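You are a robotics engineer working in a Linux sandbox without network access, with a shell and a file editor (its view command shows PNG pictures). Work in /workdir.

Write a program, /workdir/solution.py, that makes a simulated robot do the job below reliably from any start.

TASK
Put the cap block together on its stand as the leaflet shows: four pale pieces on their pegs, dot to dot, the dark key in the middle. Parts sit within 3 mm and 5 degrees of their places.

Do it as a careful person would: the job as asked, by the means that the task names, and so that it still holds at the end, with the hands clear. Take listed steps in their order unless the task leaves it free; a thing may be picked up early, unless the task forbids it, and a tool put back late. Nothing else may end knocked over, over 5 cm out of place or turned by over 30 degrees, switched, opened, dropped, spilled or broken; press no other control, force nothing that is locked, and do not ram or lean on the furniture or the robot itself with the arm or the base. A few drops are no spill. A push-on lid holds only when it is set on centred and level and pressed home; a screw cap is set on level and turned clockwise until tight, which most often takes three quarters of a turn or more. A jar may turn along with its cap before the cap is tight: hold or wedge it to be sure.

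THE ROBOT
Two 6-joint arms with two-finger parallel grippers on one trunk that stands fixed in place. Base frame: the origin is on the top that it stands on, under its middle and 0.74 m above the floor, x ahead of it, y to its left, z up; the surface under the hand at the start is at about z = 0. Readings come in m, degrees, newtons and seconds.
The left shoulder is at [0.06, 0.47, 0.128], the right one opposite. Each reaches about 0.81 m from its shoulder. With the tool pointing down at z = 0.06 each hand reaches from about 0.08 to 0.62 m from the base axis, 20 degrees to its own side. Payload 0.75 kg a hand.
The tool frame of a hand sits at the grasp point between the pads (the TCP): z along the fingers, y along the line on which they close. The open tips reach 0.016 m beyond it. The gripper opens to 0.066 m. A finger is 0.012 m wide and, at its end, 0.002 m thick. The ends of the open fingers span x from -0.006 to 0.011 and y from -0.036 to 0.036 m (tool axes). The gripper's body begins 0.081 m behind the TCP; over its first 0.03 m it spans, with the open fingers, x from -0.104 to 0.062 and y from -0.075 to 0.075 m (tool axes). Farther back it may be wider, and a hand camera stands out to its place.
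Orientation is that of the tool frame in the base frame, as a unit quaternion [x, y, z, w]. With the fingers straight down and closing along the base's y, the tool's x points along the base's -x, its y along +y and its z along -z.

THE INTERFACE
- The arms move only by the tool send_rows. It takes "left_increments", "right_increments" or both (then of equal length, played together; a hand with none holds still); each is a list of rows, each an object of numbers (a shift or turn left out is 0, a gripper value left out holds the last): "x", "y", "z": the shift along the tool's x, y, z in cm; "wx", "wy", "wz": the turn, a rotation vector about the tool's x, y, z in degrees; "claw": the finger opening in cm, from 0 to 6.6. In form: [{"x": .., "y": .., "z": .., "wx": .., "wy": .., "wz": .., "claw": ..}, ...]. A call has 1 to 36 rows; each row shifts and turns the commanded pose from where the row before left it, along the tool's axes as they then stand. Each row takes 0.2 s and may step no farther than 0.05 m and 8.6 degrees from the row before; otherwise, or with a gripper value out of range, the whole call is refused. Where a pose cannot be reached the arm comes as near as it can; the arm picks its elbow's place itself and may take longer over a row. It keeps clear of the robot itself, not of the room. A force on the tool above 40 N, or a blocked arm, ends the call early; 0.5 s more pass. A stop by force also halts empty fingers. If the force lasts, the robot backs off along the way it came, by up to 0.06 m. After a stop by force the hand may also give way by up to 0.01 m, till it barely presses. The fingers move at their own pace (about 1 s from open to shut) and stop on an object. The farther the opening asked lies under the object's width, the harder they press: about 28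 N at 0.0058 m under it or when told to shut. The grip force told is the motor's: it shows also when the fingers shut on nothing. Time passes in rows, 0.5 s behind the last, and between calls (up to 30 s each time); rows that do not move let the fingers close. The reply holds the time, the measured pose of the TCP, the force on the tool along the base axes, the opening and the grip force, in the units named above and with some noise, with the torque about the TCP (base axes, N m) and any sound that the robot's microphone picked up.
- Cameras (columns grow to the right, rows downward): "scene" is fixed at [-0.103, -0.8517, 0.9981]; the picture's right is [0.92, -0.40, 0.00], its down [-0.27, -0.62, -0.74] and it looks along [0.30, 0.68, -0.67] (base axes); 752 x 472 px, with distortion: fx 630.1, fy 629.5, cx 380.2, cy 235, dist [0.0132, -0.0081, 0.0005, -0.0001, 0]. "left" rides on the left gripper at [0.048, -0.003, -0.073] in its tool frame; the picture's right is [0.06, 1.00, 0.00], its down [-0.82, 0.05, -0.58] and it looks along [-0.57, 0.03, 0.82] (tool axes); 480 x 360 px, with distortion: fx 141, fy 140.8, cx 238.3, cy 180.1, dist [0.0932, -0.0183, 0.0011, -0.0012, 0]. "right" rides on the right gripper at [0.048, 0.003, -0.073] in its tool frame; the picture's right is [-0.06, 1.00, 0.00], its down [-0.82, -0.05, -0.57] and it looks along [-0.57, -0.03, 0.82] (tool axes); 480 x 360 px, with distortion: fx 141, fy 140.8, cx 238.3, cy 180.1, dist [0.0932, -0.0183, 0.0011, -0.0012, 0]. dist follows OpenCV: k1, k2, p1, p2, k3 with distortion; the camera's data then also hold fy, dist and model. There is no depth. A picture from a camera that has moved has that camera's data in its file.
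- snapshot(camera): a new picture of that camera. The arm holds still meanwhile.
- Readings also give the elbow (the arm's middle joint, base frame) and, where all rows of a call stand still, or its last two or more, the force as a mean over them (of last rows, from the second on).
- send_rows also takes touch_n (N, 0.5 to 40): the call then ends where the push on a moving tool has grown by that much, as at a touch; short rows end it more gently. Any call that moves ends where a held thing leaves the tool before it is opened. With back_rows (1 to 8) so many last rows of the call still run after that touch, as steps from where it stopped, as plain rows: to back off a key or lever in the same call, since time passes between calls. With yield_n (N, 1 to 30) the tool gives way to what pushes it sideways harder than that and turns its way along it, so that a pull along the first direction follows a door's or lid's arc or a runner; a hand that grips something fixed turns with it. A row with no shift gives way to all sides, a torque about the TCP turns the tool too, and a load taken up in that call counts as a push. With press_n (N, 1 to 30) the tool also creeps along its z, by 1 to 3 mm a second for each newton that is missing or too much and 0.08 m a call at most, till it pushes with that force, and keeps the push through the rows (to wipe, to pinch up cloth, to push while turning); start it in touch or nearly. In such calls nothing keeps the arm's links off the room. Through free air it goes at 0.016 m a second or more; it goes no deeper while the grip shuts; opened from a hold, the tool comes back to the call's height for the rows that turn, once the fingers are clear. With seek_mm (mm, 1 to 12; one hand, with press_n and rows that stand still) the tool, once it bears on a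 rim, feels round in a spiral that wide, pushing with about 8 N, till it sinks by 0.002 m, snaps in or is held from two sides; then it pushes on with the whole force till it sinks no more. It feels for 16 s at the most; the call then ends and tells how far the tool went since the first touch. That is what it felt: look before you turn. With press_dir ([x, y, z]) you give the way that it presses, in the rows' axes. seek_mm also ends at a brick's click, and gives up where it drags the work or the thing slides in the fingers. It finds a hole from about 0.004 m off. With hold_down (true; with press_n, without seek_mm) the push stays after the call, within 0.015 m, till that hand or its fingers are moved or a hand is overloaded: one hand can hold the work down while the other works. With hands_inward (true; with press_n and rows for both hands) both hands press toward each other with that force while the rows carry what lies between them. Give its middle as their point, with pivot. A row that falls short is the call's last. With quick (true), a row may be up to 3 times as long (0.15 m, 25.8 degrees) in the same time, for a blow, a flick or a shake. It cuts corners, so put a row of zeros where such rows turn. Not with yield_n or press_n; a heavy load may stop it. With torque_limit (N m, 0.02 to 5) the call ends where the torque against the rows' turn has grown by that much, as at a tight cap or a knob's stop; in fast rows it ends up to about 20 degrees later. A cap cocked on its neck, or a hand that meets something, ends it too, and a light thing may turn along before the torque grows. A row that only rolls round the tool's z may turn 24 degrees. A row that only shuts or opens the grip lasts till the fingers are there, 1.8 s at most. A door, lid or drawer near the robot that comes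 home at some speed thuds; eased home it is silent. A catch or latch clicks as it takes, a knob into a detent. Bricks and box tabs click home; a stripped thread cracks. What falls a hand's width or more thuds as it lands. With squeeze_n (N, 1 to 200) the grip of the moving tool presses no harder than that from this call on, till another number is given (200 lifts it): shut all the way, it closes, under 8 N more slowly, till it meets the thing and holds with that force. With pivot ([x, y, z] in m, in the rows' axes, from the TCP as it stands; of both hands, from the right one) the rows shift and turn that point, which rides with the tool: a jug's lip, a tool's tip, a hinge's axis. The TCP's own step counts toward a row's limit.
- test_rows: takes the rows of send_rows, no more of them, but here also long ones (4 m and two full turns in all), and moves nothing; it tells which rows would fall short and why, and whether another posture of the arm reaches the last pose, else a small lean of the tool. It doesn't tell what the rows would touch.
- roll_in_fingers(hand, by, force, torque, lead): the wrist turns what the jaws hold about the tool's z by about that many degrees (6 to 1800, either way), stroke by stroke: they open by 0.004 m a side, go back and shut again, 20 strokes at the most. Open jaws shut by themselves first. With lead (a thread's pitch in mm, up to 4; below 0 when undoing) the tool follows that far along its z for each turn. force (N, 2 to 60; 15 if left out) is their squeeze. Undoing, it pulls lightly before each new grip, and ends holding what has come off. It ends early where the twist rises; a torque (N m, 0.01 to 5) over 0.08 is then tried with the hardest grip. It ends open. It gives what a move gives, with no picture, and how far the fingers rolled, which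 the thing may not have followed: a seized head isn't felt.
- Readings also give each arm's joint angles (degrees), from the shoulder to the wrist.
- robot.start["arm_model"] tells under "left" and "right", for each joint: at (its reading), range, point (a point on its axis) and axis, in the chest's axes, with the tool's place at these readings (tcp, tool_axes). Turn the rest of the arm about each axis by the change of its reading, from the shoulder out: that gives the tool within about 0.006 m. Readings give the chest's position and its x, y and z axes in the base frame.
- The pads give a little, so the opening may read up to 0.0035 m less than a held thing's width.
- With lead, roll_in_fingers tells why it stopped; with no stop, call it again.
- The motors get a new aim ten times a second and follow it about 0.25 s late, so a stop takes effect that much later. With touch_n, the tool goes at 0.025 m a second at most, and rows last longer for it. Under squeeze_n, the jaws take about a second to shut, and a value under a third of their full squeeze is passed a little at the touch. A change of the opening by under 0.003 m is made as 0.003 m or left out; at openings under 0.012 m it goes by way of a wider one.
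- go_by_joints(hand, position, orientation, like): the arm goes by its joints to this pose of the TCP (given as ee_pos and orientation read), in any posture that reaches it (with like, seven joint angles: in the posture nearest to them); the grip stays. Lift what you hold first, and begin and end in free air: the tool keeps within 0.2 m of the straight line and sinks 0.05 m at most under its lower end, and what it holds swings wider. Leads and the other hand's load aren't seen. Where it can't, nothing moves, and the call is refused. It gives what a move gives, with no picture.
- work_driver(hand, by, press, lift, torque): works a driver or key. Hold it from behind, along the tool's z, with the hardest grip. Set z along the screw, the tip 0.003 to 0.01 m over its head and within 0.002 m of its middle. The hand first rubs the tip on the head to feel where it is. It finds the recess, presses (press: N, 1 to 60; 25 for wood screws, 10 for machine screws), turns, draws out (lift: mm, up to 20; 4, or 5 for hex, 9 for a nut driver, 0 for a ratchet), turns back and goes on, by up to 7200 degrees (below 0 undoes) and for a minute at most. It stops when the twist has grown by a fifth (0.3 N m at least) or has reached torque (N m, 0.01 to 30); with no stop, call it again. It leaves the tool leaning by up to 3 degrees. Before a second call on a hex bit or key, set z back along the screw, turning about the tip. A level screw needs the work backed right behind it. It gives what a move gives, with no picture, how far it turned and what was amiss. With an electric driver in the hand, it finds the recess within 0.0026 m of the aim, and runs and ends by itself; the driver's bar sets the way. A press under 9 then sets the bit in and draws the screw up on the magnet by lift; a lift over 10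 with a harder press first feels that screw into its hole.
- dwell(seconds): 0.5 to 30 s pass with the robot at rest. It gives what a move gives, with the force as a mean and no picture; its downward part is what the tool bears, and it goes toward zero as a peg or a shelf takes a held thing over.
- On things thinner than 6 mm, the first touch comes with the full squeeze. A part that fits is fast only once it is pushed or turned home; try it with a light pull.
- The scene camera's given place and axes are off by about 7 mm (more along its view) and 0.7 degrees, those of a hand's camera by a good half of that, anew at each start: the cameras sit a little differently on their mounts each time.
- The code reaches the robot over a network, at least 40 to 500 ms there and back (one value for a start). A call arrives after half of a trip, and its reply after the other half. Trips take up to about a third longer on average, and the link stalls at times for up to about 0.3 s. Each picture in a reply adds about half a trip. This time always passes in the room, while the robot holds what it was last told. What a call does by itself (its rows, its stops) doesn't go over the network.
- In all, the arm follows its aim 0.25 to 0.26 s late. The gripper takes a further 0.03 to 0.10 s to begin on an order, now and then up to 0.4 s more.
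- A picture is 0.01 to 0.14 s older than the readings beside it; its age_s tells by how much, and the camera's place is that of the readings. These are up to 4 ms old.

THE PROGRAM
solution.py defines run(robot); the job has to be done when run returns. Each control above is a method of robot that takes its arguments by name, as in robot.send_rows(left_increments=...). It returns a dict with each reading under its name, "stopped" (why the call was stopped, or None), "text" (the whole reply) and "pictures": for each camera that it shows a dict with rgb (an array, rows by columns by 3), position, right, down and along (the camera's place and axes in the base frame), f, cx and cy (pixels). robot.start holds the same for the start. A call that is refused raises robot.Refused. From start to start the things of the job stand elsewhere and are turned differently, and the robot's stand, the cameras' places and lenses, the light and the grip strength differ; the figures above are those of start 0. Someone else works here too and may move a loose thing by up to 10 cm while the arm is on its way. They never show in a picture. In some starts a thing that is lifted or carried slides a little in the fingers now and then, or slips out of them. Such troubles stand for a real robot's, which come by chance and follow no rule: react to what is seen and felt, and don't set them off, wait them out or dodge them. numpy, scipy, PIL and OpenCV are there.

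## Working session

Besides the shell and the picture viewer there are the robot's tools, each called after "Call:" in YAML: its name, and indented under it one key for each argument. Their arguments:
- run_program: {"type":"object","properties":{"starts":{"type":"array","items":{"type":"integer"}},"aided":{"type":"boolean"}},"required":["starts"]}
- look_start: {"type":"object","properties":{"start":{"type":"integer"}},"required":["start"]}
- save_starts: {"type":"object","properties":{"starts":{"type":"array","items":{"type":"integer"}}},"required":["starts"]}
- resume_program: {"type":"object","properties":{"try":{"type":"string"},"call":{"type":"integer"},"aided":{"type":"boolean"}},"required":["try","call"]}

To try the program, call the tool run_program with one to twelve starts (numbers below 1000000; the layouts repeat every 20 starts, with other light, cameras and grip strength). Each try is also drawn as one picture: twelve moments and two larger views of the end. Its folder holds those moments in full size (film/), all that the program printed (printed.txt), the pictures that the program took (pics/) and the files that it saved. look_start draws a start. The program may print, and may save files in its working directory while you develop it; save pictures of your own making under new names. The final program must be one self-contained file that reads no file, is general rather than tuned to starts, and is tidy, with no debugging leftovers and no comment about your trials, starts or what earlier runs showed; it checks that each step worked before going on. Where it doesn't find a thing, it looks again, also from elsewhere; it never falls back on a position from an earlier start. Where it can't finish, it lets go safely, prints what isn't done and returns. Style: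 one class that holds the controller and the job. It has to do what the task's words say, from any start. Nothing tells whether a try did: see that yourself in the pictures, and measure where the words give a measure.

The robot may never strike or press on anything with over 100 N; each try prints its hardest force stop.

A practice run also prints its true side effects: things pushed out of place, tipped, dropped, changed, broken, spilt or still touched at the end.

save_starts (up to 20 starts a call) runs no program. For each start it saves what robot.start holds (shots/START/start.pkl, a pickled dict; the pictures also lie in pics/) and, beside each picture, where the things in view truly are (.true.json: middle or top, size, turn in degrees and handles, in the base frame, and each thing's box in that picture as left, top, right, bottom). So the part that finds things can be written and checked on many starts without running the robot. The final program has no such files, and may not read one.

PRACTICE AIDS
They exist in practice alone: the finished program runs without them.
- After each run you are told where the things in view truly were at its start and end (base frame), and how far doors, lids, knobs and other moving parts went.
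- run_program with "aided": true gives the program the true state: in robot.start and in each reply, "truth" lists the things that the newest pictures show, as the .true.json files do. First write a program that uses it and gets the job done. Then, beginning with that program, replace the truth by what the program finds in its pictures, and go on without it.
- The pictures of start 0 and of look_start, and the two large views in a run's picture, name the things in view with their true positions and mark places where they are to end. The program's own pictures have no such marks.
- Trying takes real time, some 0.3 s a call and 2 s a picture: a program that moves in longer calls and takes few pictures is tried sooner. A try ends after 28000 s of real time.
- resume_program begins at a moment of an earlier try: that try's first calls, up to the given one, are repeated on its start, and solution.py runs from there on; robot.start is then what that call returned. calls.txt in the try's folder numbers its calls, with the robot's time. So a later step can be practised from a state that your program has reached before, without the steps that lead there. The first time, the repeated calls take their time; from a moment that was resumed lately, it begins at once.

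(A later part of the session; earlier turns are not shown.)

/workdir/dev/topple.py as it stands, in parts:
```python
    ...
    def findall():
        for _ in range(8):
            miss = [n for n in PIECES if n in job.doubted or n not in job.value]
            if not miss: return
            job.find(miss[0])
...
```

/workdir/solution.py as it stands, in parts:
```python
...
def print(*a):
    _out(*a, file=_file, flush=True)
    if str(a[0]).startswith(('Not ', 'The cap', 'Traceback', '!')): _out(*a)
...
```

Call:
run_program:
  starts: [4141,4142,4143,4144,4145,4146,4147,4152,4155,4156,4158,4159]
  aided: true

```text
start 4141: the program ran to its end; ended at 950 s after 440 calls; force stops 0; side effects: none; picture: runs/074_start4141/film.png
truly, at the start (base frame, m): brow piece middle [0.398, 0.182, 0.044], turned -51.0 degrees; nape piece middle [0.293, -0.318, 0.043], turned -18.0 degrees; side piece middle [0.426, -0.201, 0.043], turned 163.0 degrees; side piece middle [0.286, 0.403, 0.043], turned -150.0 degrees; block key middle [0.539, -0.002, 0.044], turned 10.0 degrees; cap block leaflet middle [0.692, 0.081, 0.133], turned -91.0 degrees
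truly, at the end (base frame, m): brow piece middle [0.277, 0.02, 0.094], turned -90.0 degrees; nape piece middle [0.392, 0.02, 0.093], turned -90.0 degrees; side piece middle [0.335, 0.072, 0.093], turned -90.0 degrees; side piece middle [0.334, -0.032, 0.093], turned -90.0 degrees; block key middle [0.334, 0.02, 0.094], turned -90.0 degrees
! DROP key [321.95 188.51  88.72] [-0.13  0.06  0.99]
! DROP key [323.69  45.9  232.57] [ 0.47 -0.25  0.85]
! NUDGE key [157.47  -8.58  22.19] [-1.   -0.01  0.1 ]
! PLANPUSH key ('right', 0.066, array([ 0.1 ,  0.02, -1.  ]), array([155.5 ,  -8.93,  42.24]), array([120.86, -28.93,  42.24]))
! NUDGE key [126.25 -29.62  21.71] [-1.    0.01  0.1 ]
! PLANPUSH key ('right', 0.066, array([ 0.09,  0.04, -1.  ]), array([124.44, -30.48,  41.76]), array([114.09, -69.12,  41.76]))
! DROP key [247.26 146.23 141.82] [0.39 0.67 0.63]
! NUDGE key [138.56 115.2   23.41] [ 0.01 -1.   -0.  ]
The cap block is together.
cpu 125

start 4142: the program ran to its end; ended at 1649 s after 719 calls; force stops 0; side effects: none; picture: runs/074_start4142/film.png
truly, at the start (base frame, m): brow piece middle [0.065, 0.263, 0.044], turned -44.0 degrees; nape piece middle [0.032, -0.245, 0.043], turned -40.0 degrees; side piece middle [0.337, -0.229, 0.043], turned -129.0 degrees; side piece middle [0.249, 0.357, 0.043], turned 84.0 degrees; block key middle [0.253, 0.256, 0.044], turned 32.0 degrees; cap block leaflet middle [0.524, 0.09, 0.133], turned -94.0 degrees
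truly, at the end (base frame, m): brow piece middle [0.127, 0.07, 0.094], turned -90.0 degrees; nape piece middle [0.242, 0.07, 0.093], turned -90.0 degrees; side piece middle [0.184, 0.122, 0.093], turned -90.0 degrees; side piece middle [0.184, 0.017, 0.093], turned -90.0 degrees; block key middle [0.185, 0.069, 0.094], turned -90.0 degrees
! DROP brow [ 82.32 140.17 158.65] [ 0.19 -0.5   0.84]
! NUDGE brow [ 69.6  258.84  32.48] [ 0.74 -0.16 -0.65]
! PLANPUSH brow ('left', 0.066, array([-0.17,  0.03, -0.98]), array([ 78.61, 257.11,  84.5 ]), array([ 98.61, 291.75,  84.5 ]))
! NUDGE brow [ 91.94 292.29  32.71] [ 0.74 -0.17 -0.65]
! NUDGE brow [ 94.02 292.42  32.55] [ 0.74 -0.17 -0.65]
! NUDGE brow [ 98.96 277.79  35.26] [ 0.93 -0.21 -0.29]
! PLANPUSH brow ('left', 0.066, array([-0.25,  0.16, -0.96]), array([109.12, 271.31,  74.22]), array([129.12, 305.95,  74.22]))
! NUDGE brow [115.41 318.19  33.64] [ 0.87 -0.12 -0.47]
! DROP brow [128.3  193.87 152.46] [ 0.45 -0.31  0.84]
! NUDGE brow [214.74 392.18  24.29] [0.   1.   0.01]
! PLANPUSH brow ('left', 0.024, array([ 0.12,  0.46, -0.88]), array([164.28, 356.85,  24.09]), array([198.92, 376.85,  24.09]))
! NUDGE brow [237.11 409.1   24.52] [0.01 1.   0.01]
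! DROP nape [228.5   72.17 129.18] [0.12 0.49 0.87]
! NUDGE nape [252.24 201.1   28.74] [-0.91 -0.06 -0.42]
! NUDGE nape [292.62 164.87  42.84] [ 0. -0.  1.]
! PLANPUSH nape ('left', 0, array([-0.06,  0.06, -1.  ]), array([338.86, 118.63,  25.94]), array([268.15, 189.34,  25.94]))
The cap block is together.
cpu 371

start 4143: the program ran to its end; ended at 587 s after 284 calls; force stops 0; side effects: none; picture: runs/074_start4143/film.png
truly, at the start (base frame, m): brow piece middle [0.275, 0.205, 0.044], turned -105.0 degrees; nape piece middle [0.319, -0.18, 0.043], turned -20.0 degrees; side piece middle [0.458, -0.086, 0.043], turned -7.0 degrees; side piece middle [0.414, 0.277, 0.043], turned 176.0 degrees; block key middle [0.426, 0.114, 0.044], turned -99.0 degrees; cap block leaflet middle [0.672, 0.122, 0.133], turned -93.0 degrees
truly, at the end (base frame, m): brow piece middle [0.277, 0.02, 0.094], turned -90.0 degrees; nape piece middle [0.392, 0.02, 0.093], turned -90.0 degrees; side piece middle [0.335, 0.072, 0.093], turned -90.0 degrees; side piece middle [0.335, -0.032, 0.093], turned -90.0 degrees; block key middle [0.336, 0.019, 0.094], turned -90.0 degrees
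! DROP nape [ 335.59 -147.72  102.29] [0.37 0.01 0.93]
! DROP key [334.05 171.82  79.14] [0. 0. 1.]
The cap block is together.
cpu 71

start 4144: the program ran to its end; ended at 832 s after 392 calls; force stops 0; side effects: none; picture: runs/074_start4144/film.png
truly, at the start (base frame, m): brow piece middle [0.297, 0.176, 0.044], turned -94.0 degrees; nape piece middle [0.314, -0.259, 0.043], turned -25.0 degrees; side piece middle [0.202, -0.12, 0.043], turned 69.0 degrees; side piece middle [0.393, 0.345, 0.043], turned 56.0 degrees; block key middle [0.453, 0.228, 0.044], turned -88.0 degrees; cap block leaflet middle [0.515, -0.076, 0.133], turned -94.0 degrees
truly, at the end (base frame, m): brow piece middle [0.227, 0.02, 0.094], turned -90.0 degrees; nape piece middle [0.342, 0.02, 0.093], turned -90.0 degrees; side piece middle [0.285, 0.072, 0.093], turned -90.0 degrees; side piece middle [0.285, -0.033, 0.093], turned -90.0 degrees; block key middle [0.284, 0.02, 0.094], turned -90.0 degrees
! DROP brow [263.56 184.07 108.92] [-0.47  0.27  0.84]
! DROP brow [217.7  191.56 105.12] [-0.45  0.31  0.84]
! DROP nape [359.71 -16.96 157.29] [-0.48  0.54  0.69]
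! NUDGE nape [359.28 -96.73  24.35] [-0.01  1.    0.01]
! PLANPUSH nape ('right', 0, array([ 0.13,  0.22, -0.97]), array([401.21, -24.11,  25.45]), array([381.21, -58.75,  25.45]))
! NUDGE nape [ 349.38 -122.43   24.48] [-0.    1.    0.02]
! PLANPUSH nape ('right', 0, array([-0.  , -0.09, -1.  ]), array([367.38, -49.03,  43.94]), array([ 367.38, -149.03,   43.94]))
! NUDGE nape [ 328.8  -192.54   24.  ] [-0.    1.    0.01]
The cap block is together.
cpu 170

start 4145: the program ran to its end; ended at 674 s after 344 calls; force stops 0; side effects: none; picture: runs/074_start4145/film.png
truly, at the start (base frame, m): brow piece middle [0.228, 0.098, 0.044], turned -102.0 degrees; nape piece middle [0.29, -0.284, 0.043], turned -14.0 degrees; side piece middle [0.128, -0.163, 0.043], turned -130.0 degrees; side piece middle [0.431, -0.013, 0.043], turned -154.0 degrees; block key middle [0.367, 0.176, 0.044], turned 16.0 degrees; cap block leaflet middle [0.626, -0.205, 0.133], turned -90.0 degrees
truly, at the end (base frame, m): brow piece middle [0.227, -0.08, 0.094], turned -90.0 degrees; nape piece middle [0.342, -0.08, 0.093], turned -90.0 degrees; side piece middle [0.284, -0.027, 0.093], turned -90.0 degrees; side piece middle [0.285, -0.132, 0.093], turned -90.0 degrees; block key middle [0.285, -0.08, 0.094], turned -90.0 degrees
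! DROP brow [220.96 -57.52 163.32] [0.47 0.28 0.84]
! NUDGE key [279.57 116.7   23.77] [ 0.   -1.   -0.01]
! NUDGE key [396.56  53.84  24.23] [-0.02 -1.   -0.02]
The cap block is together.
cpu 84

start 4146: the program ran to its end; ended at 664 s after 318 calls; force stops 0; side effects: none; picture: runs/074_start4146/film.png
truly, at the start (base frame, m): brow piece middle [0.132, 0.116, 0.044], turned -76.0 degrees; nape piece middle [0.14, -0.192, 0.043], turned -40.0 degrees; side piece middle [0.313, -0.252, 0.043], turned 32.0 degrees; side piece middle [0.31, 0.003, 0.043], turned -174.0 degrees; block key middle [0.285, 0.168, 0.044], turned -144.0 degrees; cap block leaflet middle [0.522, 0.058, 0.133], turned -96.0 degrees
truly, at the end (base frame, m): brow piece middle [0.127, -0.03, 0.094], turned -90.0 degrees; nape piece middle [0.243, -0.03, 0.093], turned -90.0 degrees; side piece middle [0.185, 0.023, 0.093], turned -90.0 degrees; side piece middle [0.184, -0.083, 0.093], turned -90.0 degrees; block key middle [0.186, -0.029, 0.094], turned -90.0 degrees
! NUDGE black side [306.44   9.68  42.95] [0. 0. 1.]
! PLANPUSH black side ('left', 0.066, array([ 0.01, -0.13, -0.99]), array([305.14,  50.04,  49.97]), array([345.14,  50.04,  49.97]))
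! DROP brow [122.39  29.44 142.15] [-0. -0.  1.]
! DROP brow [133.81 134.01 115.58] [0. 0. 1.]
! DROP brow [125.33 125.89 108.06] [ 0.01 -0.    1.  ]
The cap block is together.
cpu 106

start 4147: the program ran to its end; ended at 989 s after 451 calls; force stops 0; side effects: none; picture: runs/074_start4147/film.png
truly, at the start (base frame, m): brow piece middle [0.207, 0.168, 0.044], turned -51.0 degrees; nape piece middle [0.264, -0.293, 0.043], turned -21.0 degrees; side piece middle [0.298, -0.095, 0.043], turned -59.0 degrees; side piece middle [0.313, 0.333, 0.043], turned -7.0 degrees; block key middle [0.421, 0.175, 0.044], turned 129.0 degrees; cap block leaflet middle [0.579, -0.008, 0.133], turned -88.0 degrees
truly, at the end (base frame, m): brow piece middle [0.178, 0.02, 0.094], turned -90.0 degrees; nape piece middle [0.293, 0.02, 0.093], turned -90.0 degrees; side piece middle [0.235, 0.072, 0.093], turned -90.0 degrees; side piece middle [0.235, -0.032, 0.093], turned -91.0 degrees; block key middle [0.235, 0.02, 0.094], turned -90.0 degrees
! DROP brow [182.45  91.14 157.29] [ 0.53 -0.14  0.84]
! NUDGE brow [200.47 296.95  24.88] [0.01 1.   0.02]
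! PLANPUSH brow ('left', 0.024, array([-0.02, -0.08, -1.  ]), array([218.43, 363.98,  25.94]), array([200.31, 296.37,  25.94]))
! NUDGE brow [181.1  249.52  24.68] [0.   1.   0.01]
! DROP brow [219.9  228.56  76.76] [ 0.01 -0.    1.  ]
! DROP nape [ 304.49 -211.78  137.28] [ 0.54 -0.08  0.84]
The cap block is together.
cpu 163

start 4152: the program ran to its end; ended at 973 s after 441 calls; force stops 0; side effects: none; picture: runs/074_start4152/film.png
truly, at the start (base frame, m): brow piece middle [0.229, 0.214, 0.044], turned -43.0 degrees; nape piece middle [0.328, -0.289, 0.043], turned -54.0 degrees; side piece middle [0.274, -0.17, 0.043], turned -82.0 degrees; side piece middle [0.372, 0.13, 0.043], turned 151.0 degrees; block key middle [0.367, -0.074, 0.044], turned -22.0 degrees; cap block leaflet middle [0.559, -0.111, 0.133], turned -88.0 degrees
truly, at the end (base frame, m): brow piece middle [0.178, 0.02, 0.094], turned -90.0 degrees; nape piece middle [0.292, 0.02, 0.093], turned -90.0 degrees; side piece middle [0.235, 0.073, 0.093], turned -90.0 degrees; side piece middle [0.235, -0.033, 0.093], turned -91.0 degrees; block key middle [0.235, 0.019, 0.094], turned -90.0 degrees
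! DROP brow [206.53 117.78 155.34] [ 0.29 -0.45  0.84]
! DROP black side [400.14 120.31 136.2 ] [-0.54 -0.1   0.84]
! NUDGE black side [362.31 177.48  19.52] [-0.16  0.95 -0.27]
! PLANPUSH black side ('left', 0.024, array([-0.04,  0.08, -1.  ]), array([401.  , 110.45,  25.94]), array([381.  , 145.09,  25.94]))
! NUDGE black side [351.46 196.14  20.  ] [-0.15  0.95 -0.28]
! PLANPUSH black side ('left', 0.024, array([-0.04,  0.08, -1.  ]), array([384.16, 139.51,  25.94]), array([364.16, 174.15,  25.94]))
! NUDGE black side [334.64 223.72  20.12] [-0.15  0.95 -0.28]
The cap block is together.
cpu 226

start 4155: the program ran to its end; ended at 934 s after 418 calls; force stops 0; side effects: none; picture: runs/074_start4155/film.png
truly, at the start (base frame, m): brow piece middle [0.274, 0.037, 0.044], turned -51.0 degrees; nape piece middle [0.201, -0.363, 0.043], turned -36.0 degrees; side piece middle [0.264, -0.227, 0.043], turned 106.0 degrees; side piece middle [0.503, 0.314, 0.043], turned -119.0 degrees; block key middle [0.45, 0.094, 0.044], turned -25.0 degrees; cap block leaflet middle [0.671, -0.084, 0.133], turned -95.0 degrees
truly, at the end (base frame, m): brow piece middle [0.278, -0.08, 0.094], turned -90.0 degrees; nape piece middle [0.393, -0.08, 0.093], turned -90.0 degrees; side piece middle [0.335, -0.027, 0.093], turned -90.0 degrees; side piece middle [0.335, -0.133, 0.093], turned -90.0 degrees; block key middle [0.335, -0.08, 0.094], turned -91.0 degrees
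! DROP brow [273.87 -81.12 149.87] [0.54 0.01 0.84]
! NUDGE brow [ 319.29 -128.23   85.57] [-0.36  0.93 -0.03]
! PLANPUSH brow ('right', 0.024, array([-0.34,  0.  , -0.94]), array([ 388.77, -128.23,  100.6 ]), array([ 208.77, -128.23,  100.6 ]))
! NUDGE brow [ 225.61 -162.17   35.48] [ 0.92  0.21 -0.32]
! PLANPUSH brow ('left', 0.066, array([ 0.34, -0.33, -0.88]), array([ 207.75, -144.72,   82.02]), array([ 167.75, -144.72,   82.02]))
! NUDGE brow [ 197.35 -160.83   35.87] [ 0.92  0.21 -0.33]
! DROP nape [ 342.9  -176.66  175.98] [0.42 0.31 0.85]
! NUDGE nape [ 514.8  -146.1    24.07] [0.   1.   0.03]
! PLANPUSH nape ('right', 0.024, array([ 0.13,  0.22, -0.97]), array([550.73, -83.87,  25.45]), array([ 515.73, -144.49,   25.45]))
! NUDGE nape [ 487.68 -190.93   24.05] [0.   1.   0.02]
! PLANPUSH nape ('right', 0.024, array([ 0.18,  0.18, -0.97]), array([ 544.15, -134.46,   25.45]), array([ 515.87, -162.75,   25.45]))
! NUDGE nape [ 470.66 -203.38   24.69] [0.   1.   0.02]
The cap block is together.
cpu 150

start 4156: the program ran to its end; ended at 1305 s after 527 calls; force stops 0; side effects: none; picture: runs/074_start4156/film.png
truly, at the start (base frame, m): brow piece middle [0.312, 0.13, 0.044], turned -76.0 degrees; nape piece middle [0.217, -0.328, 0.043], turned -32.0 degrees; side piece middle [0.336, -0.352, 0.043], turned -174.0 degrees; side piece middle [0.169, 0.307, 0.043], turned 49.0 degrees; block key middle [0.408, -0.05, 0.044], turned -144.0 degrees; cap block leaflet middle [0.575, -0.108, 0.133], turned -95.0 degrees
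truly, at the end (base frame, m): brow piece middle [0.177, -0.08, 0.094], turned -90.0 degrees; nape piece middle [0.293, -0.08, 0.093], turned -90.0 degrees; side piece middle [0.234, -0.027, 0.093], turned -90.0 degrees; side piece middle [0.234, -0.132, 0.093], turned -90.0 degrees; block key middle [0.234, -0.079, 0.094], turned -90.0 degrees
! DROP nape [ 275.71 -112.15  156.73] [ 0.54 -0.08  0.84]
! NUDGE nape [ 396.36 -130.23   24.63] [ 0.01 -1.    0.01]
! PLANPUSH nape ('right', 0, array([ 0.27, -0.02, -0.96]), array([358.05, -72.8 ,  43.39]), array([ 368.41, -111.44,   43.39]))
! NUDGE nape [ 407.64 -149.17   24.74] [ 0.   -1.    0.02]
! PLANPUSH nape ('right', 0, array([ 0.07,  0.25, -0.97]), array([444.66, -80.55,  43.45]), array([ 426.55, -148.17,   43.45]))
! NUDGE nape [ 387.68 -179.16   25.03] [ 0.   -1.    0.02]
! PLANPUSH nape ('right', 0, array([-0.26,  0.33, -0.91]), array([416.7 , -91.75,  24.5 ]), array([ 398.58, -159.37,   24.5 ]))
! NUDGE nape [ 370.54 -236.08   24.46] [ 0.01 -1.   -0.01]
! DROP nape [ 345.9  -177.34  137.33] [-0.37  0.39  0.84]
! NUDGE nape [ 432.37 -132.14   25.1 ] [ 0. -1.  0.]
! DROP nape [ 411.56 -163.67   89.69] [0.53 0.02 0.85]
The cap block is together.
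cpu 332

start 4158: the program ran to its end; ended at 1346 s after 578 calls; force stops 0; side effects: none; picture: runs/074_start4158/film.png
truly, at the start (base frame, m): brow piece middle [0.112, 0.155, 0.044], turned -95.0 degrees; nape piece middle [0.29, -0.322, 0.043], turned -22.0 degrees; side piece middle [0.285, -0.222, 0.043], turned 82.0 degrees; side piece middle [0.337, 0.29, 0.043], turned -79.0 degrees; block key middle [0.402, 0.071, 0.044], turned 39.0 degrees; cap block leaflet middle [0.569, -0.021, 0.133], turned -93.0 degrees
truly, at the end (base frame, m): brow piece middle [0.177, -0.03, 0.094], turned -90.0 degrees; nape piece middle [0.293, -0.03, 0.093], turned -90.0 degrees; side piece middle [0.235, 0.022, 0.093], turned -89.0 degrees; side piece middle [0.235, -0.083, 0.093], turned -90.0 degrees; block key middle [0.236, -0.031, 0.094], turned -90.0 degrees
! DROP nape [ 286.19 -319.66   98.71] [-0.46 -0.3   0.84]
! NUDGE nape [ 369.21 -401.38   25.12] [ 0.01  1.   -0.  ]
! DROP nape [294.93 -65.09 150.24] [-0.   -0.01  1.  ]
! NUDGE nape [ 443.24 -131.91   27.43] [-0.92 -0.07 -0.38]
! PLANPUSH nape ('right', 0.066, array([-0.06, -0.14, -0.99]), array([ 445.78, -126.34,   67.01]), array([ 417.49, -154.63,   67.01]))
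! NUDGE nape [ 414.85 -159.25   27.21] [-0.92 -0.07 -0.38]
! DROP nape [367.93 -49.36 158.54] [-0.5   0.21  0.84]
! NUDGE nape [457.5  -40.51  31.79] [-0.96 -0.2  -0.19]
! PLANPUSH nape ('right', 0.066, array([ 0.36, -0.09, -0.93]), array([443.02, -36.93,  68.95]), array([408.02, -97.55,  68.95]))
! NUDGE nape [423.81 -98.69  25.6 ] [-0.89 -0.05 -0.46]
! PLANPUSH nape ('right', 0.066, array([ 0.06, -0.04, -1.  ]), array([421.4 , -97.17,  65.55]), array([ 411.05, -135.81,   65.55]))
! NUDGE nape [ 409.02 -135.94   27.23] [-0.93 -0.07 -0.37]
The cap block is together.
cpu 262

start 4159: the program ran to its end; ended at 859 s after 403 calls; force stops 0; side effects: none; picture: runs/074_start4159/film.png
truly, at the start (base frame, m): brow piece middle [0.11, 0.222, 0.044], turned -36.0 degrees; nape piece middle [0.284, -0.29, 0.043], turned -47.0 degrees; side piece middle [0.248, -0.167, 0.043], turned -89.0 degrees; side piece middle [0.348, 0.394, 0.043], turned -171.0 degrees; block key middle [0.336, 0.109, 0.044], turned -176.0 degrees; cap block leaflet middle [0.565, 0.01, 0.133], turned -90.0 degrees
truly, at the end (base frame, m): brow piece middle [0.177, 0.02, 0.094], turned -90.0 degrees; nape piece middle [0.292, 0.02, 0.093], turned -90.0 degrees; side piece middle [0.234, 0.073, 0.093], turned -90.0 degrees; side piece middle [0.235, -0.033, 0.093], turned -90.0 degrees; block key middle [0.235, 0.019, 0.094], turned -90.0 degrees
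! DROP brow [179.72  21.22 131.46] [-0.01  0.01  1.  ]
! NUDGE brow [102.7   16.69  43.45] [-0.  0.  1.]
! PLANPUSH brow ('right', 0.066, array([-0.01,  0.26, -0.97]), array([103.29,   5.6 ,  84.92]), array([ 92.94, -33.04,  84.92]))
! DROP brow [ 98.65 141.88 115.36] [-0.53 -0.04  0.85]
! DROP nape [292.46  13.17 132.56] [-0.   -0.01  1.  ]
! NUDGE nape [ 296.23 -110.04   27.05] [-0.93 -0.04 -0.37]
! PLANPUSH nape ('right', 0.066, array([-0.39, -0.05, -0.92]), array([ 316.4 , -107.44,   74.77]), array([ 276.4 , -107.44,   74.77]))
! NUDGE nape [ 256.9 -109.8   27.3] [-0.92 -0.07 -0.38]
The cap block is together.
cpu 128
```

```bash
cd /workdir; rm -rf src_v6; cp -r src src_v6; ./build.sh final; cp solution.py dev/final_v6.py; awk 'length>120' solution.py | wc -l; python3 -m pyflakes solution.py 2>&1 | head; grep -n "truth\|open(\|pickle\|debug\|TODO\|print(" solution.py; grep -c "^class " solution.py; python3 - <<'E'
import ast,re
s=open('/workdir/solution.py').read(); t=ast.parse(s)
names=[n.name for n in ast.walk(t) if isinstance(n,ast.FunctionDef)]+[x.id for n in t.body if isinstance(n,ast.Assign) for tg in n.targets for x in ast.walk(tg) if isinstance(x,ast.Name)]
print([n for n in names if len(re.findall(r'\b'+n+r'\b',s))<2])
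E
sed -n 1,150p src/b_vision.py; diff dev/final_v5.py solution.py | grep -c '^[<>]'
```

```text
1629 solution.py
0
python3.13: No module named pyflakes
1310:        print(f"The {name} has slipped out of the fingers.")
1372:            print(f"The {name} sits badly in the fingers and is put back.")
1623:                print(f"Not done: {trouble}.")
1625:        print("Not in the block: " + ", ".join(loose) + "." if loose else "The cap block is together.")
1
['__init__']


class CapBlockJob:
    """The estimator, the arms' controller and the job."""

    def __init__(self, robot):
        self.robot = robot
        self.shapes = make_shapes()
        self.random = np.random.default_rng(0)
        self.reply, self.view, self.joints = robot.start, None, {}
        self.command, self.heading, self.sag = {}, {}, dict.fromkeys(SIDE, SAG)
        self.value = {"scene camera": camera_pose(robot.start["pictures"]["scene"])}
        self.parent = {name: None for name in STATES}
        self.covariance = np.zeros((6 * len(STATES),) * 2)
        self.loosen("scene camera", spread(0.7, 8))
        self.mount, self.doubted, self.working = {}, set(), None
        self.key_evidence, self.leaflet, self.offered = 0.0, None, set()
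        self.setbacks = Counter()
        self.body, self.fixtures = body_points(), robot_solids()
        for hand in SIDE:
            tool = self.read_tool(hand)
            self.joints[hand] = arm_joints(hand, tool)
            self.mount[hand] = invert(tool) @ camera_pose(robot.start["pictures"][hand])
            self.value.update({hand: np.zeros(6), hand + " base": pose(), hand + " camera": self.mount[hand]})
            self.parent[hand + " camera"] = hand
            self.loosen(hand, np.diag((np.array([1, 0.6, 0.8, 4, 3, 3]) * DEG) ** 2))
            self.loosen(hand + " base", spread(0.4, np.array([6, 6, 2])))
            self.loosen(hand + " camera", spread(0.4, 4))

    # ---- What is believed -------------------------------------------------------------------

    def read_tool(self, hand):
        return pose(Rotation.from_quat(self.reply[hand + "_orientation"]).as_matrix(), self.reply[hand + "_ee_pos"])

    def opening(self, hand):
        return self.reply[hand + "_grip_width"]

    def pivot(self, name):
        """The point of a frame about which its uncertainty turns."""
        if name.endswith("base"):
            return np.array([0.06, 0.47 * SIDE[name.split()[0]], 0.0])
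        return self.shapes[name].centre if name in THINGS else np.zeros(3)

    def frame(self, name):
        """A frame's pose in the base frame, and its twist for a unit of each filter state."""
        if name is None:
            return pose(), np.zeros((6, len(self.covariance)))
        if name in SIDE:
            above, twists = self.frame(name + " base")
            tool, twists[:, SLOT[name]] = arm_frames(name, self.joints[name] + self.value[name])
            return above @ tool, twists
        above, twists = self.frame(self.parent[name])
        place, axes = above @ self.value[name], above[:3, :3]
        lever = np.cross(apply(place, self.pivot(name)), axes.T).T
        twists[:, SLOT[name]] = np.block([[axes, np.zeros((3, 3))], [lever, axes]])
        return place, twists

    def where(self, name):
        return self.frame(name)[0]

    def lowest(self, name):
        return apply(self.where(name), self.shapes[name].corners)[:, 2].min()

    def raised(self, name):
        """Whether a piece lies up on the stand or the block, where it may dip between pegs or into a gap."""
        return self.lowest(name) > STAND_TOP - 0.01

    def known(self):
        return [name for name in THINGS if name in self.value]

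    def held(self, hand):
        return next((name for name in PIECES if self.parent[name] == hand), None)

    def loosen(self, name, variance):
        self.covariance = self.covariance.copy()
        self.covariance[SLOT[name], SLOT[name]] += variance

    def assume(self, name, parent, place, variance):
        """Forgets what was known of a thing and starts anew from this pose."""
        self.parent[name], self.value[name] = parent, place
        keep = np.ones(len(self.covariance))
        keep[SLOT[name]] = 0
        self.covariance = self.covariance * np.outer(keep, keep)
        self.loosen(name, variance)

    def attach(self, name, parent):
        """Lets a thing ride with another frame from now on."""
        place, twists = self.frame(name)
        above, carried = self.frame(parent)
        self.parent[name], self.value[name] = parent, invert(above) @ place
        change = np.eye(len(self.covariance))
        change[SLOT[name]] = np.linalg.solve(self.frame(name)[1][:, SLOT[name]], twists - carried)
        self.covariance = change @ self.covariance @ change.T

    def belief(self):
        return dict(self.value), dict(self.parent), self.covariance

    def restore(self, belief):
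        self.value, self.parent, self.covariance = dict(belief[0]), dict(belief[1]), belief[2]

    def correct(self, values, state):
        """Sets the believed values to these, corrected by a filter state."""
        for name, value in values.items():
            step = state[SLOT[name]]
            if name in SIDE:
                self.value[name] = value + step
            else:
                self.value[name] = shift(*step[3:]) @ about(apply(value, self.pivot(name)), step[:3]) @ value

    # ---- Seeing -----------------------------------------------------------------------------

    def take_view(self, camera):
        """A new picture; in a hand camera's, the fingers are marked as covered."""
        picture = self.robot.snapshot(camera=camera)["pictures"][camera]
        view = make_view(camera, picture)
        if camera in SIDE:
            self.joints[camera] = view.joints = arm_joints(camera, camera_pose(picture) @ invert(self.mount[camera]))
            self.loosen(camera, np.eye(6) * (0.03 * DEG) ** 2)
            tips = apply(invert(self.value[camera + " camera"]),
                         [(0.008, s * self.opening(camera) / 2, 0.016) for s in (-1, 1)])
            for tip, out in zip(to_pixels(view, tips[:, :2] / tips[:, 2:]), (-1, 1)):
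                finger = tip + np.array([(0, 0), (300, 0), (300, 250), (75, 250)]) * (out, 1)
                cv2.fillPoly(view.covered, [np.int32(finger)], 1)
            view.covered = cv2.dilate(view.covered, np.ones((17, 17)))
        return view

    def in_sight(self, view, name, points, pixels, on_outline):
        """Which of a thing's points no finger hides, and no other thing hides or blends with."""
        free = sample(view.covered, pixels)[:, 0] == 0
        if view.camera in SIDE:
            across = apply(invert(self.where(view.camera)), points)[:, 1]
            free |= np.abs(across) < self.opening(view.camera) / 2 + 0.004
        eye = self.where(view.camera + " camera")[:3, 3]
        free &= entry_depth(self.fixtures[0], eye, points, 0) > 1
        for other in set(self.known()) - {name}:
            inward, shape = invert(self.where(other)), self.shapes[other]
            blends = on_outline and shape.paint == self.shapes[name].paint
            depth = entry_depth(shape.planes, apply(inward, eye), apply(inward, points), 0.002 if blends else -0.001)
            free &= depth > (1e6 if blends else 1)
        return free

    def visible_dots(self, view, name):
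        """A thing's dots that face the camera, each with its pixel and its radius in pixels."""
        place, result = self.where(name), []
        local = invert(self.where(view.camera + " camera")) @ place
        for mark in self.shapes[name].dots:
            centre = apply(local, mark.centre)
            if centre[2] > 0.02 and local[:3, :3] @ mark.normal @ unit(centre) < -0.35:
                pixel = to_pixels(view, centre[None, :2] / centre[2])
                inside = np.all((pixel > 2) & (pixel < np.array(view.covered.shape[::-1]) - 3))
124
```

Call:
run_program:
  starts: [5000,5021,5042,5063,5084,5105,5126,5147,5168,5189,5210,5231]

```text
start 5000: the program ran to its end; ended at 454 s after 228 calls; force stops 0; side effects: none; picture: runs/075_start5000/film.png
truly, at the start (base frame, m): brow piece middle [0.185, 0.204, 0.044], turned -63.0 degrees; nape piece middle [0.223, -0.235, 0.043], turned -3.0 degrees; side piece middle [0.442, 0.098, 0.043], turned 10.0 degrees; side piece middle [0.379, 0.379, 0.043], turned -37.0 degrees; block key middle [0.496, 0.238, 0.044], turned 10.0 degrees
truly, at the end (base frame, m): brow piece middle [0.277, 0.02, 0.094], turned -90.0 degrees; nape piece middle [0.392, 0.02, 0.093], turned -90.0 degrees; side piece middle [0.335, 0.073, 0.093], turned -90.0 degrees; side piece middle [0.335, -0.033, 0.093], turned -90.0 degrees; block key middle [0.335, 0.021, 0.094], turned -90.0 degrees
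The cap block is together.

start 5021: the program ran to its end; ended at 652 s after 262 calls; force stops 0; side effects: none; picture: runs/075_start5021/film.png
truly, at the start (base frame, m): brow piece middle [0.398, 0.182, 0.044], turned -51.0 degrees; nape piece middle [0.293, -0.318, 0.043], turned -18.0 degrees; side piece middle [0.426, -0.201, 0.043], turned 163.0 degrees; side piece middle [0.286, 0.403, 0.043], turned -150.0 degrees; block key middle [0.539, -0.002, 0.044], turned 10.0 degrees; cap block leaflet middle [0.692, 0.081, 0.133], turned -91.0 degrees
truly, at the end (base frame, m): brow piece middle [0.277, 0.02, 0.094], turned -90.0 degrees; nape piece middle [0.392, 0.02, 0.093], turned -90.0 degrees; side piece middle [0.334, 0.072, 0.093], turned -90.0 degrees; side piece middle [0.334, -0.033, 0.093], turned -90.0 degrees; block key middle [0.335, 0.021, 0.094], turned -90.0 degrees
The cap block is together.

start 5042: the program ran to its end; ended at 595 s after 276 calls; force stops 0; side effects: none; picture: runs/075_start5042/film.png
truly, at the start (base frame, m): brow piece middle [0.065, 0.263, 0.044], turned -44.0 degrees; nape piece middle [0.032, -0.245, 0.043], turned -40.0 degrees; side piece middle [0.337, -0.229, 0.043], turned -129.0 degrees; side piece middle [0.249, 0.357, 0.043], turned 84.0 degrees; block key middle [0.253, 0.256, 0.044], turned 32.0 degrees; cap block leaflet middle [0.524, 0.09, 0.133], turned -94.0 degrees
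truly, at the end (base frame, m): brow piece middle [0.127, 0.07, 0.094], turned -90.0 degrees; nape piece middle [0.242, 0.07, 0.093], turned -90.0 degrees; side piece middle [0.185, 0.122, 0.093], turned -90.0 degrees; side piece middle [0.185, 0.017, 0.093], turned -90.0 degrees; block key middle [0.184, 0.069, 0.094], turned -90.0 degrees
The green side sits badly in the fingers and is put back.
The cap block is together.

start 5063: the program ran to its end; ended at 707 s after 306 calls; force stops 0; side effects: none; picture: runs/075_start5063/film.png
truly, at the start (base frame, m): brow piece middle [0.275, 0.205, 0.044], turned -105.0 degrees; nape piece middle [0.319, -0.18, 0.043], turned -20.0 degrees; side piece middle [0.458, -0.086, 0.043], turned -7.0 degrees; side piece middle [0.414, 0.277, 0.043], turned 176.0 degrees; block key middle [0.426, 0.114, 0.044], turned -99.0 degrees; cap block leaflet middle [0.672, 0.122, 0.133], turned -93.0 degrees
truly, at the end (base frame, m): brow piece middle [0.277, 0.02, 0.094], turned -90.0 degrees; nape piece middle [0.393, 0.02, 0.093], turned -90.0 degrees; side piece middle [0.334, 0.073, 0.093], turned -90.0 degrees; side piece middle [0.334, -0.033, 0.093], turned -90.0 degrees; block key middle [0.336, 0.019, 0.094], turned -89.0 degrees
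The nape sits badly in the fingers and is put back.
The green side sits badly in the fingers and is put back.
The cap block is together.

start 5084: the program ran to its end; ended at 570 s after 277 calls; force stops 0; side effects: none; picture: runs/075_start5084/film.png
truly, at the start (base frame, m): brow piece middle [0.297, 0.176, 0.044], turned -94.0 degrees; nape piece middle [0.314, -0.259, 0.043], turned -25.0 degrees; side piece middle [0.202, -0.12, 0.043], turned 69.0 degrees; side piece middle [0.393, 0.345, 0.043], turned 56.0 degrees; block key middle [0.453, 0.228, 0.044], turned -88.0 degrees; cap block leaflet middle [0.515, -0.077, 0.133], turned -94.0 degrees
truly, at the end (base frame, m): brow piece middle [0.227, 0.02, 0.094], turned -90.0 degrees; nape piece middle [0.342, 0.02, 0.093], turned -90.0 degrees; side piece middle [0.284, 0.072, 0.093], turned -90.0 degrees; side piece middle [0.284, -0.032, 0.093], turned -90.0 degrees; block key middle [0.284, 0.019, 0.094], turned -90.0 degrees
The cap block is together.

start 5105: the program ran to its end; ended at 592 s after 233 calls; force stops 0; side effects: none; picture: runs/075_start5105/film.png
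truly, at the start (base frame, m): brow piece middle [0.228, 0.098, 0.044], turned -102.0 degrees; nape piece middle [0.29, -0.284, 0.043], turned -14.0 degrees; side piece middle [0.128, -0.163, 0.043], turned -130.0 degrees; side piece middle [0.431, -0.013, 0.043], turned -154.0 degrees; block key middle [0.367, 0.176, 0.044], turned 16.0 degrees; cap block leaflet middle [0.626, -0.205, 0.133], turned -90.0 degrees
truly, at the end (base frame, m): brow piece middle [0.227, -0.08, 0.094], turned -90.0 degrees; nape piece middle [0.342, -0.08, 0.093], turned -90.0 degrees; side piece middle [0.285, -0.028, 0.093], turned -90.0 degrees; side piece middle [0.285, -0.133, 0.093], turned -90.0 degrees; block key middle [0.285, -0.08, 0.094], turned -90.0 degrees
The cap block is together.

start 5126: the program ran to its end; ended at 603 s after 251 calls; force stops 0; side effects: none; picture: runs/075_start5126/film.png
truly, at the start (base frame, m): brow piece middle [0.132, 0.116, 0.044], turned -76.0 degrees; nape piece middle [0.14, -0.192, 0.043], turned -40.0 degrees; side piece middle [0.313, -0.252, 0.043], turned 32.0 degrees; side piece middle [0.31, 0.003, 0.043], turned -174.0 degrees; block key middle [0.285, 0.168, 0.044], turned -144.0 degrees; cap block leaflet middle [0.522, 0.058, 0.133], turned -96.0 degrees
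truly, at the end (base frame, m): brow piece middle [0.127, -0.03, 0.094], turned -90.0 degrees; nape piece middle [0.243, -0.03, 0.093], turned -90.0 degrees; side piece middle [0.184, 0.022, 0.093], turned -90.0 degrees; side piece middle [0.184, -0.083, 0.093], turned -90.0 degrees; block key middle [0.184, -0.031, 0.094], turned -91.0 degrees
The cap block is together.

start 5147: the program ran to its end; ended at 542 s after 253 calls; force stops 0; side effects: none; picture: runs/075_start5147/film.png
truly, at the start (base frame, m): brow piece middle [0.207, 0.168, 0.044], turned -51.0 degrees; nape piece middle [0.264, -0.293, 0.043], turned -21.0 degrees; side piece middle [0.298, -0.095, 0.043], turned -59.0 degrees; side piece middle [0.313, 0.333, 0.043], turned -7.0 degrees; block key middle [0.421, 0.175, 0.044], turned 129.0 degrees; cap block leaflet middle [0.579, -0.008, 0.133], turned -88.0 degrees
truly, at the end (base frame, m): brow piece middle [0.178, 0.02, 0.094], turned -90.0 degrees; nape piece middle [0.292, 0.02, 0.093], turned -90.0 degrees; side piece middle [0.235, 0.072, 0.093], turned -91.0 degrees; side piece middle [0.235, -0.033, 0.093], turned -90.0 degrees; block key middle [0.235, 0.019, 0.094], turned -90.0 degrees
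The cap block is together.

start 5168: the program ran to its end; ended at 455 s after 215 calls; force stops 0; side effects: none; picture: runs/075_start5168/film.png
truly, at the start (base frame, m): brow piece middle [0.319, 0.146, 0.044], turned -34.0 degrees; nape piece middle [0.376, -0.356, 0.043], turned -49.0 degrees; side piece middle [0.272, -0.235, 0.043], turned 99.0 degrees; side piece middle [0.271, 0.282, 0.043], turned 120.0 degrees; block key middle [0.4, 0.038, 0.044], turned 164.0 degrees; cap block leaflet middle [0.633, -0.068, 0.133], turned -94.0 degrees
truly, at the end (base frame, m): brow piece middle [0.227, -0.08, 0.094], turned -90.0 degrees; nape piece middle [0.343, -0.08, 0.093], turned -90.0 degrees; side piece middle [0.284, -0.028, 0.093], turned -90.0 degrees; side piece middle [0.285, -0.132, 0.093], turned -90.0 degrees; block key middle [0.285, -0.08, 0.094], turned -90.0 degrees
The key sits badly in the fingers and is put back.
The cap block is together.

start 5189: the program ran to its end; ended at 491 s after 230 calls; force stops 0; side effects: none; picture: runs/075_start5189/film.png
truly, at the start (base frame, m): brow piece middle [0.187, 0.07, 0.044], turned -102.0 degrees; nape piece middle [0.4, -0.366, 0.043], turned 5.0 degrees; side piece middle [0.326, -0.157, 0.043], turned -104.0 degrees; side piece middle [0.443, 0.29, 0.043], turned -162.0 degrees; block key middle [0.342, 0.107, 0.044], turned -128.0 degrees; cap block leaflet middle [0.685, 0.011, 0.133], turned -93.0 degrees
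truly, at the end (base frame, m): brow piece middle [0.277, -0.03, 0.094], turned -90.0 degrees; nape piece middle [0.393, -0.03, 0.093], turned -90.0 degrees; side piece middle [0.334, 0.023, 0.093], turned -90.0 degrees; side piece middle [0.335, -0.083, 0.093], turned -90.0 degrees; block key middle [0.336, -0.029, 0.094], turned -90.0 degrees
The cap block is together.

start 5210: the program ran to its end; ended at 521 s after 234 calls; force stops 0; side effects: none; picture: runs/075_start5210/film.png
truly, at the start (base frame, m): brow piece middle [0.294, 0.256, 0.044], turned -85.0 degrees; nape piece middle [0.23, -0.296, 0.043], turned 8.0 degrees; side piece middle [0.238, -0.101, 0.043], turned 89.0 degrees; side piece middle [0.452, 0.313, 0.043], turned -112.0 degrees; block key middle [0.411, 0.082, 0.044], turned 83.0 degrees; cap block leaflet middle [0.627, -0.035, 0.133], turned -88.0 degrees
truly, at the end (base frame, m): brow piece middle [0.227, 0.02, 0.094], turned -90.0 degrees; nape piece middle [0.342, 0.02, 0.093], turned -90.0 degrees; side piece middle [0.284, 0.073, 0.093], turned -90.0 degrees; side piece middle [0.285, -0.032, 0.093], turned -90.0 degrees; block key middle [0.286, 0.021, 0.094], turned -90.0 degrees
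The cap block is together.

start 5231: the program ran to its end; ended at 752 s after 332 calls; force stops 0; side effects: none; picture: runs/075_start5231/film.png
truly, at the start (base frame, m): brow piece middle [0.197, 0.163, 0.044], turned -33.0 degrees; nape piece middle [0.198, -0.328, 0.043], turned 5.0 degrees; side piece middle [0.463, -0.006, 0.043], turned -175.0 degrees; side piece middle [0.418, 0.289, 0.043], turned 173.0 degrees; block key middle [0.144, -0.037, 0.044], turned 135.0 degrees; cap block leaflet middle [0.627, 0.071, 0.133], turned -89.0 degrees
truly, at the end (base frame, m): brow piece middle [0.227, -0.03, 0.094], turned -90.0 degrees; nape piece middle [0.343, -0.03, 0.093], turned -90.0 degrees; side piece middle [0.285, 0.023, 0.093], turned -90.0 degrees; side piece middle [0.285, -0.082, 0.093], turned -90.0 degrees; block key middle [0.286, -0.031, 0.094], turned -90.0 degrees
The green side sits badly in the fingers and is put back.
The cap block is together.
```

Call:
run_program:
  starts: [5252,5273,5294,5315,5336,5357,5378,5399,6401,6422,6446,6465]

```text
start 5252: the program ran to its end; ended at 524 s after 214 calls; force stops 0; side effects: none; picture: runs/076_start5252/film.png
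truly, at the start (base frame, m): brow piece middle [0.229, 0.214, 0.044], turned -43.0 degrees; nape piece middle [0.328, -0.289, 0.043], turned -54.0 degrees; side piece middle [0.274, -0.17, 0.043], turned -82.0 degrees; side piece middle [0.372, 0.13, 0.043], turned 151.0 degrees; block key middle [0.367, -0.074, 0.044], turned -22.0 degrees; cap block leaflet middle [0.559, -0.111, 0.133], turned -88.0 degrees
truly, at the end (base frame, m): brow piece middle [0.177, 0.02, 0.094], turned -90.0 degrees; nape piece middle [0.292, 0.02, 0.093], turned -90.0 degrees; side piece middle [0.235, 0.073, 0.093], turned -90.0 degrees; side piece middle [0.234, -0.033, 0.093], turned -90.0 degrees; block key middle [0.235, 0.021, 0.094], turned -90.0 degrees
The cap block is together.

start 5273: the program ran to its end; ended at 529 s after 241 calls; force stops 0; side effects: none; picture: runs/076_start5273/film.png
truly, at the start (base frame, m): brow piece middle [0.244, 0.213, 0.044], turned -109.0 degrees; nape piece middle [0.307, -0.224, 0.043], turned -38.0 degrees; side piece middle [0.294, -0.053, 0.043], turned -74.0 degrees; side piece middle [0.485, 0.33, 0.043], turned 105.0 degrees; block key middle [0.385, 0.219, 0.044], turned 7.0 degrees; cap block leaflet middle [0.63, -0.014, 0.133], turned -100.0 degrees
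truly, at the end (base frame, m): brow piece middle [0.277, 0.07, 0.094], turned -90.0 degrees; nape piece middle [0.393, 0.07, 0.093], turned -90.0 degrees; side piece middle [0.335, 0.122, 0.093], turned -90.0 degrees; side piece middle [0.334, 0.018, 0.093], turned -90.0 degrees; block key middle [0.334, 0.07, 0.094], turned -90.0 degrees
The cap block is together.

start 5294: the program ran to its end; ended at 732 s after 375 calls; force stops 0; side effects: none; picture: runs/076_start5294/film.png
truly, at the start (base frame, m): brow piece middle [0.239, 0.152, 0.044], turned -103.0 degrees; nape piece middle [0.191, -0.172, 0.043], turned -43.0 degrees; side piece middle [0.385, -0.096, 0.043], turned 120.0 degrees; side piece middle [0.34, 0.392, 0.043], turned 171.0 degrees; block key middle [0.415, 0.201, 0.044], turned 104.0 degrees; cap block leaflet middle [0.668, 0.113, 0.133], turned -100.0 degrees
truly, at the end (base frame, m): brow piece middle [0.277, 0.02, 0.094], turned -89.0 degrees; nape piece middle [0.393, 0.02, 0.093], turned -89.0 degrees; side piece middle [0.335, 0.073, 0.093], turned -90.0 degrees; side piece middle [0.335, -0.033, 0.093], turned -90.0 degrees; block key middle [0.336, 0.019, 0.094], turned -89.0 degrees
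The brow sits badly in the fingers and is put back.
The brow sits badly in the fingers and is put back.
The green side sits badly in the fingers and is put back.
The green side sits badly in the fingers and is put back.
The green side has slipped out of the fingers.
The black side sits badly in the fingers and is put back.
The black side has slipped out of the fingers.
The cap block is together.

start 5315: the program ran to its end; ended at 528 s after 239 calls; force stops 0; side effects: none; picture: runs/076_start5315/film.png
truly, at the start (base frame, m): brow piece middle [0.274, 0.037, 0.044], turned -51.0 degrees; nape piece middle [0.201, -0.363, 0.043], turned -36.0 degrees; side piece middle [0.264, -0.227, 0.043], turned 106.0 degrees; side piece middle [0.503, 0.314, 0.043], turned -119.0 degrees; block key middle [0.45, 0.094, 0.044], turned -25.0 degrees; cap block leaflet middle [0.671, -0.084, 0.133], turned -95.0 degrees
truly, at the end (base frame, m): brow piece middle [0.277, -0.08, 0.094], turned -90.0 degrees; nape piece middle [0.393, -0.08, 0.093], turned -90.0 degrees; side piece middle [0.335, -0.027, 0.093], turned -90.0 degrees; side piece middle [0.335, -0.132, 0.093], turned -90.0 degrees; block key middle [0.334, -0.08, 0.094], turned -90.0 degrees
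The cap block is together.

start 5336: the program ran to its end; ended at 570 s after 259 calls; force stops 0; side effects: none; picture: runs/076_start5336/film.png
truly, at the start (base frame, m): brow piece middle [0.312, 0.13, 0.044], turned -76.0 degrees; nape piece middle [0.217, -0.328, 0.043], turned -32.0 degrees; side piece middle [0.336, -0.352, 0.043], turned -174.0 degrees; side piece middle [0.169, 0.307, 0.043], turned 49.0 degrees; block key middle [0.408, -0.05, 0.044], turned -144.0 degrees; cap block leaflet middle [0.575, -0.108, 0.133], turned -95.0 degrees
truly, at the end (base frame, m): brow piece middle [0.177, -0.08, 0.094], turned -90.0 degrees; nape piece middle [0.292, -0.08, 0.093], turned -90.0 degrees; side piece middle [0.235, -0.028, 0.093], turned -90.0 degrees; side piece middle [0.235, -0.132, 0.093], turned -90.0 degrees; block key middle [0.234, -0.079, 0.094], turned -90.0 degrees
The cap block is together.

start 5357: the program ran to its end; ended at 512 s after 225 calls; force stops 0; side effects: none; picture: runs/076_start5357/film.png
truly, at the start (base frame, m): brow piece middle [0.165, 0.036, 0.044], turned -80.0 degrees; nape piece middle [0.186, -0.306, 0.043], turned 22.0 degrees; side piece middle [0.497, -0.313, 0.043], turned 6.0 degrees; side piece middle [0.357, 0.223, 0.043], turned -106.0 degrees; block key middle [0.417, 0.351, 0.044], turned -136.0 degrees; cap block leaflet middle [0.612, 0.025, 0.133], turned -90.0 degrees
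truly, at the end (base frame, m): brow piece middle [0.227, -0.081, 0.094], turned -90.0 degrees; nape piece middle [0.343, -0.08, 0.093], turned -90.0 degrees; side piece middle [0.285, -0.028, 0.093], turned -90.0 degrees; side piece middle [0.285, -0.133, 0.093], turned -90.0 degrees; block key middle [0.285, -0.081, 0.094], turned -90.0 degrees
The cap block is together.

start 5378: the program ran to its end; ended at 569 s after 267 calls; force stops 0; side effects: none; picture: runs/076_start5378/film.png
truly, at the start (base frame, m): brow piece middle [0.112, 0.155, 0.044], turned -95.0 degrees; nape piece middle [0.29, -0.322, 0.043], turned -22.0 degrees; side piece middle [0.285, -0.222, 0.043], turned 82.0 degrees; side piece middle [0.337, 0.29, 0.043], turned -79.0 degrees; block key middle [0.402, 0.071, 0.044], turned 39.0 degrees; cap block leaflet middle [0.569, -0.021, 0.133], turned -93.0 degrees
truly, at the end (base frame, m): brow piece middle [0.177, -0.03, 0.094], turned -90.0 degrees; nape piece middle [0.293, -0.03, 0.093], turned -90.0 degrees; side piece middle [0.234, 0.022, 0.093], turned -90.0 degrees; side piece middle [0.234, -0.082, 0.093], turned -90.0 degrees; block key middle [0.234, -0.03, 0.094], turned -90.0 degrees
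The cap block is together.

start 5399: the program ran to its end; ended at 659 s after 333 calls; force stops 0; side effects: none; picture: runs/076_start5399/film.png
truly, at the start (base frame, m): brow piece middle [0.11, 0.222, 0.044], turned -35.0 degrees; nape piece middle [0.284, -0.29, 0.043], turned -47.0 degrees; side piece middle [0.248, -0.167, 0.043], turned -89.0 degrees; side piece middle [0.348, 0.394, 0.043], turned -171.0 degrees; block key middle [0.336, 0.109, 0.044], turned -176.0 degrees; cap block leaflet middle [0.565, 0.01, 0.133], turned -90.0 degrees
truly, at the end (base frame, m): brow piece middle [0.177, 0.02, 0.094], turned -90.0 degrees; nape piece middle [0.293, 0.02, 0.093], turned -89.0 degrees; side piece middle [0.234, 0.073, 0.093], turned -90.0 degrees; side piece middle [0.235, -0.033, 0.093], turned -90.0 degrees; block key middle [0.236, 0.019, 0.094], turned -90.0 degrees
The nape has slipped out of the fingers.
The green side sits badly in the fingers and is put back.
The green side sits badly in the fingers and is put back.
The green side sits badly in the fingers and is put back.
The cap block is together.

start 6401: the program ran to its end; ended at 574 s after 266 calls; force stops 0; side effects: none; picture: runs/076_start6401/film.png
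truly, at the start (base frame, m): brow piece middle [0.398, 0.182, 0.044], turned -51.0 degrees; nape piece middle [0.293, -0.318, 0.043], turned -18.0 degrees; side piece middle [0.426, -0.201, 0.043], turned 163.0 degrees; side piece middle [0.286, 0.403, 0.043], turned -150.0 degrees; block key middle [0.539, -0.002, 0.044], turned 10.0 degrees; cap block leaflet middle [0.692, 0.081, 0.133], turned -91.0 degrees
truly, at the end (base frame, m): brow piece middle [0.277, 0.02, 0.094], turned -90.0 degrees; nape piece middle [0.392, 0.019, 0.093], turned -90.0 degrees; side piece middle [0.334, 0.073, 0.093], turned -90.0 degrees; side piece middle [0.335, -0.033, 0.093], turned -90.0 degrees; block key middle [0.334, 0.019, 0.094], turned -90.0 degrees
The cap block is together.

start 6422: the program ran to its end; ended at 551 s after 237 calls; force stops 0; side effects: none; picture: runs/076_start6422/film.png
truly, at the start (base frame, m): brow piece middle [0.065, 0.263, 0.044], turned -44.0 degrees; nape piece middle [0.032, -0.245, 0.043], turned -40.0 degrees; side piece middle [0.337, -0.229, 0.043], turned -129.0 degrees; side piece middle [0.249, 0.357, 0.043], turned 84.0 degrees; block key middle [0.253, 0.256, 0.044], turned 32.0 degrees; cap block leaflet middle [0.524, 0.09, 0.133], turned -94.0 degrees
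truly, at the end (base frame, m): brow piece middle [0.127, 0.07, 0.094], turned -90.0 degrees; nape piece middle [0.243, 0.07, 0.093], turned -90.0 degrees; side piece middle [0.185, 0.123, 0.093], turned -90.0 degrees; side piece middle [0.185, 0.018, 0.093], turned -90.0 degrees; block key middle [0.186, 0.07, 0.094], turned -90.0 degrees
The cap block is together.

start 6446: the program ran to its end; ended at 454 s after 225 calls; force stops 0; side effects: none; picture: runs/076_start6446/film.png
truly, at the start (base frame, m): brow piece middle [0.132, 0.116, 0.044], turned -76.0 degrees; nape piece middle [0.14, -0.192, 0.043], turned -40.0 degrees; side piece middle [0.313, -0.252, 0.043], turned 32.0 degrees; side piece middle [0.31, 0.003, 0.043], turned -174.0 degrees; block key middle [0.285, 0.168, 0.044], turned -144.0 degrees; cap block leaflet middle [0.522, 0.058, 0.133], turned -96.0 degrees
truly, at the end (base frame, m): brow piece middle [0.127, -0.03, 0.094], turned -90.0 degrees; nape piece middle [0.243, -0.03, 0.093], turned -90.0 degrees; side piece middle [0.185, 0.022, 0.093], turned -90.0 degrees; side piece middle [0.185, -0.083, 0.093], turned -90.0 degrees; block key middle [0.186, -0.031, 0.094], turned -90.0 degrees
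The brow has slipped out of the fingers.
The cap block is together.

start 6465: the program ran to its end; ended at 549 s after 251 calls; force stops 0; side effects: none; picture: runs/076_start6465/film.png
truly, at the start (base frame, m): brow piece middle [0.228, 0.098, 0.044], turned -102.0 degrees; nape piece middle [0.29, -0.284, 0.043], turned -14.0 degrees; side piece middle [0.128, -0.163, 0.043], turned -130.0 degrees; side piece middle [0.431, -0.013, 0.043], turned -154.0 degrees; block key middle [0.367, 0.176, 0.044], turned 16.0 degrees; cap block leaflet middle [0.626, -0.205, 0.133], turned -90.0 degrees
truly, at the end (base frame, m): brow piece middle [0.228, -0.08, 0.094], turned -90.0 degrees; nape piece middle [0.342, -0.08, 0.093], turned -90.0 degrees; side piece middle [0.284, -0.028, 0.093], turned -90.0 degrees; side piece middle [0.284, -0.132, 0.093], turned -90.0 degrees; block key middle [0.285, -0.08, 0.094], turned -90.0 degrees
The cap block is together.
```

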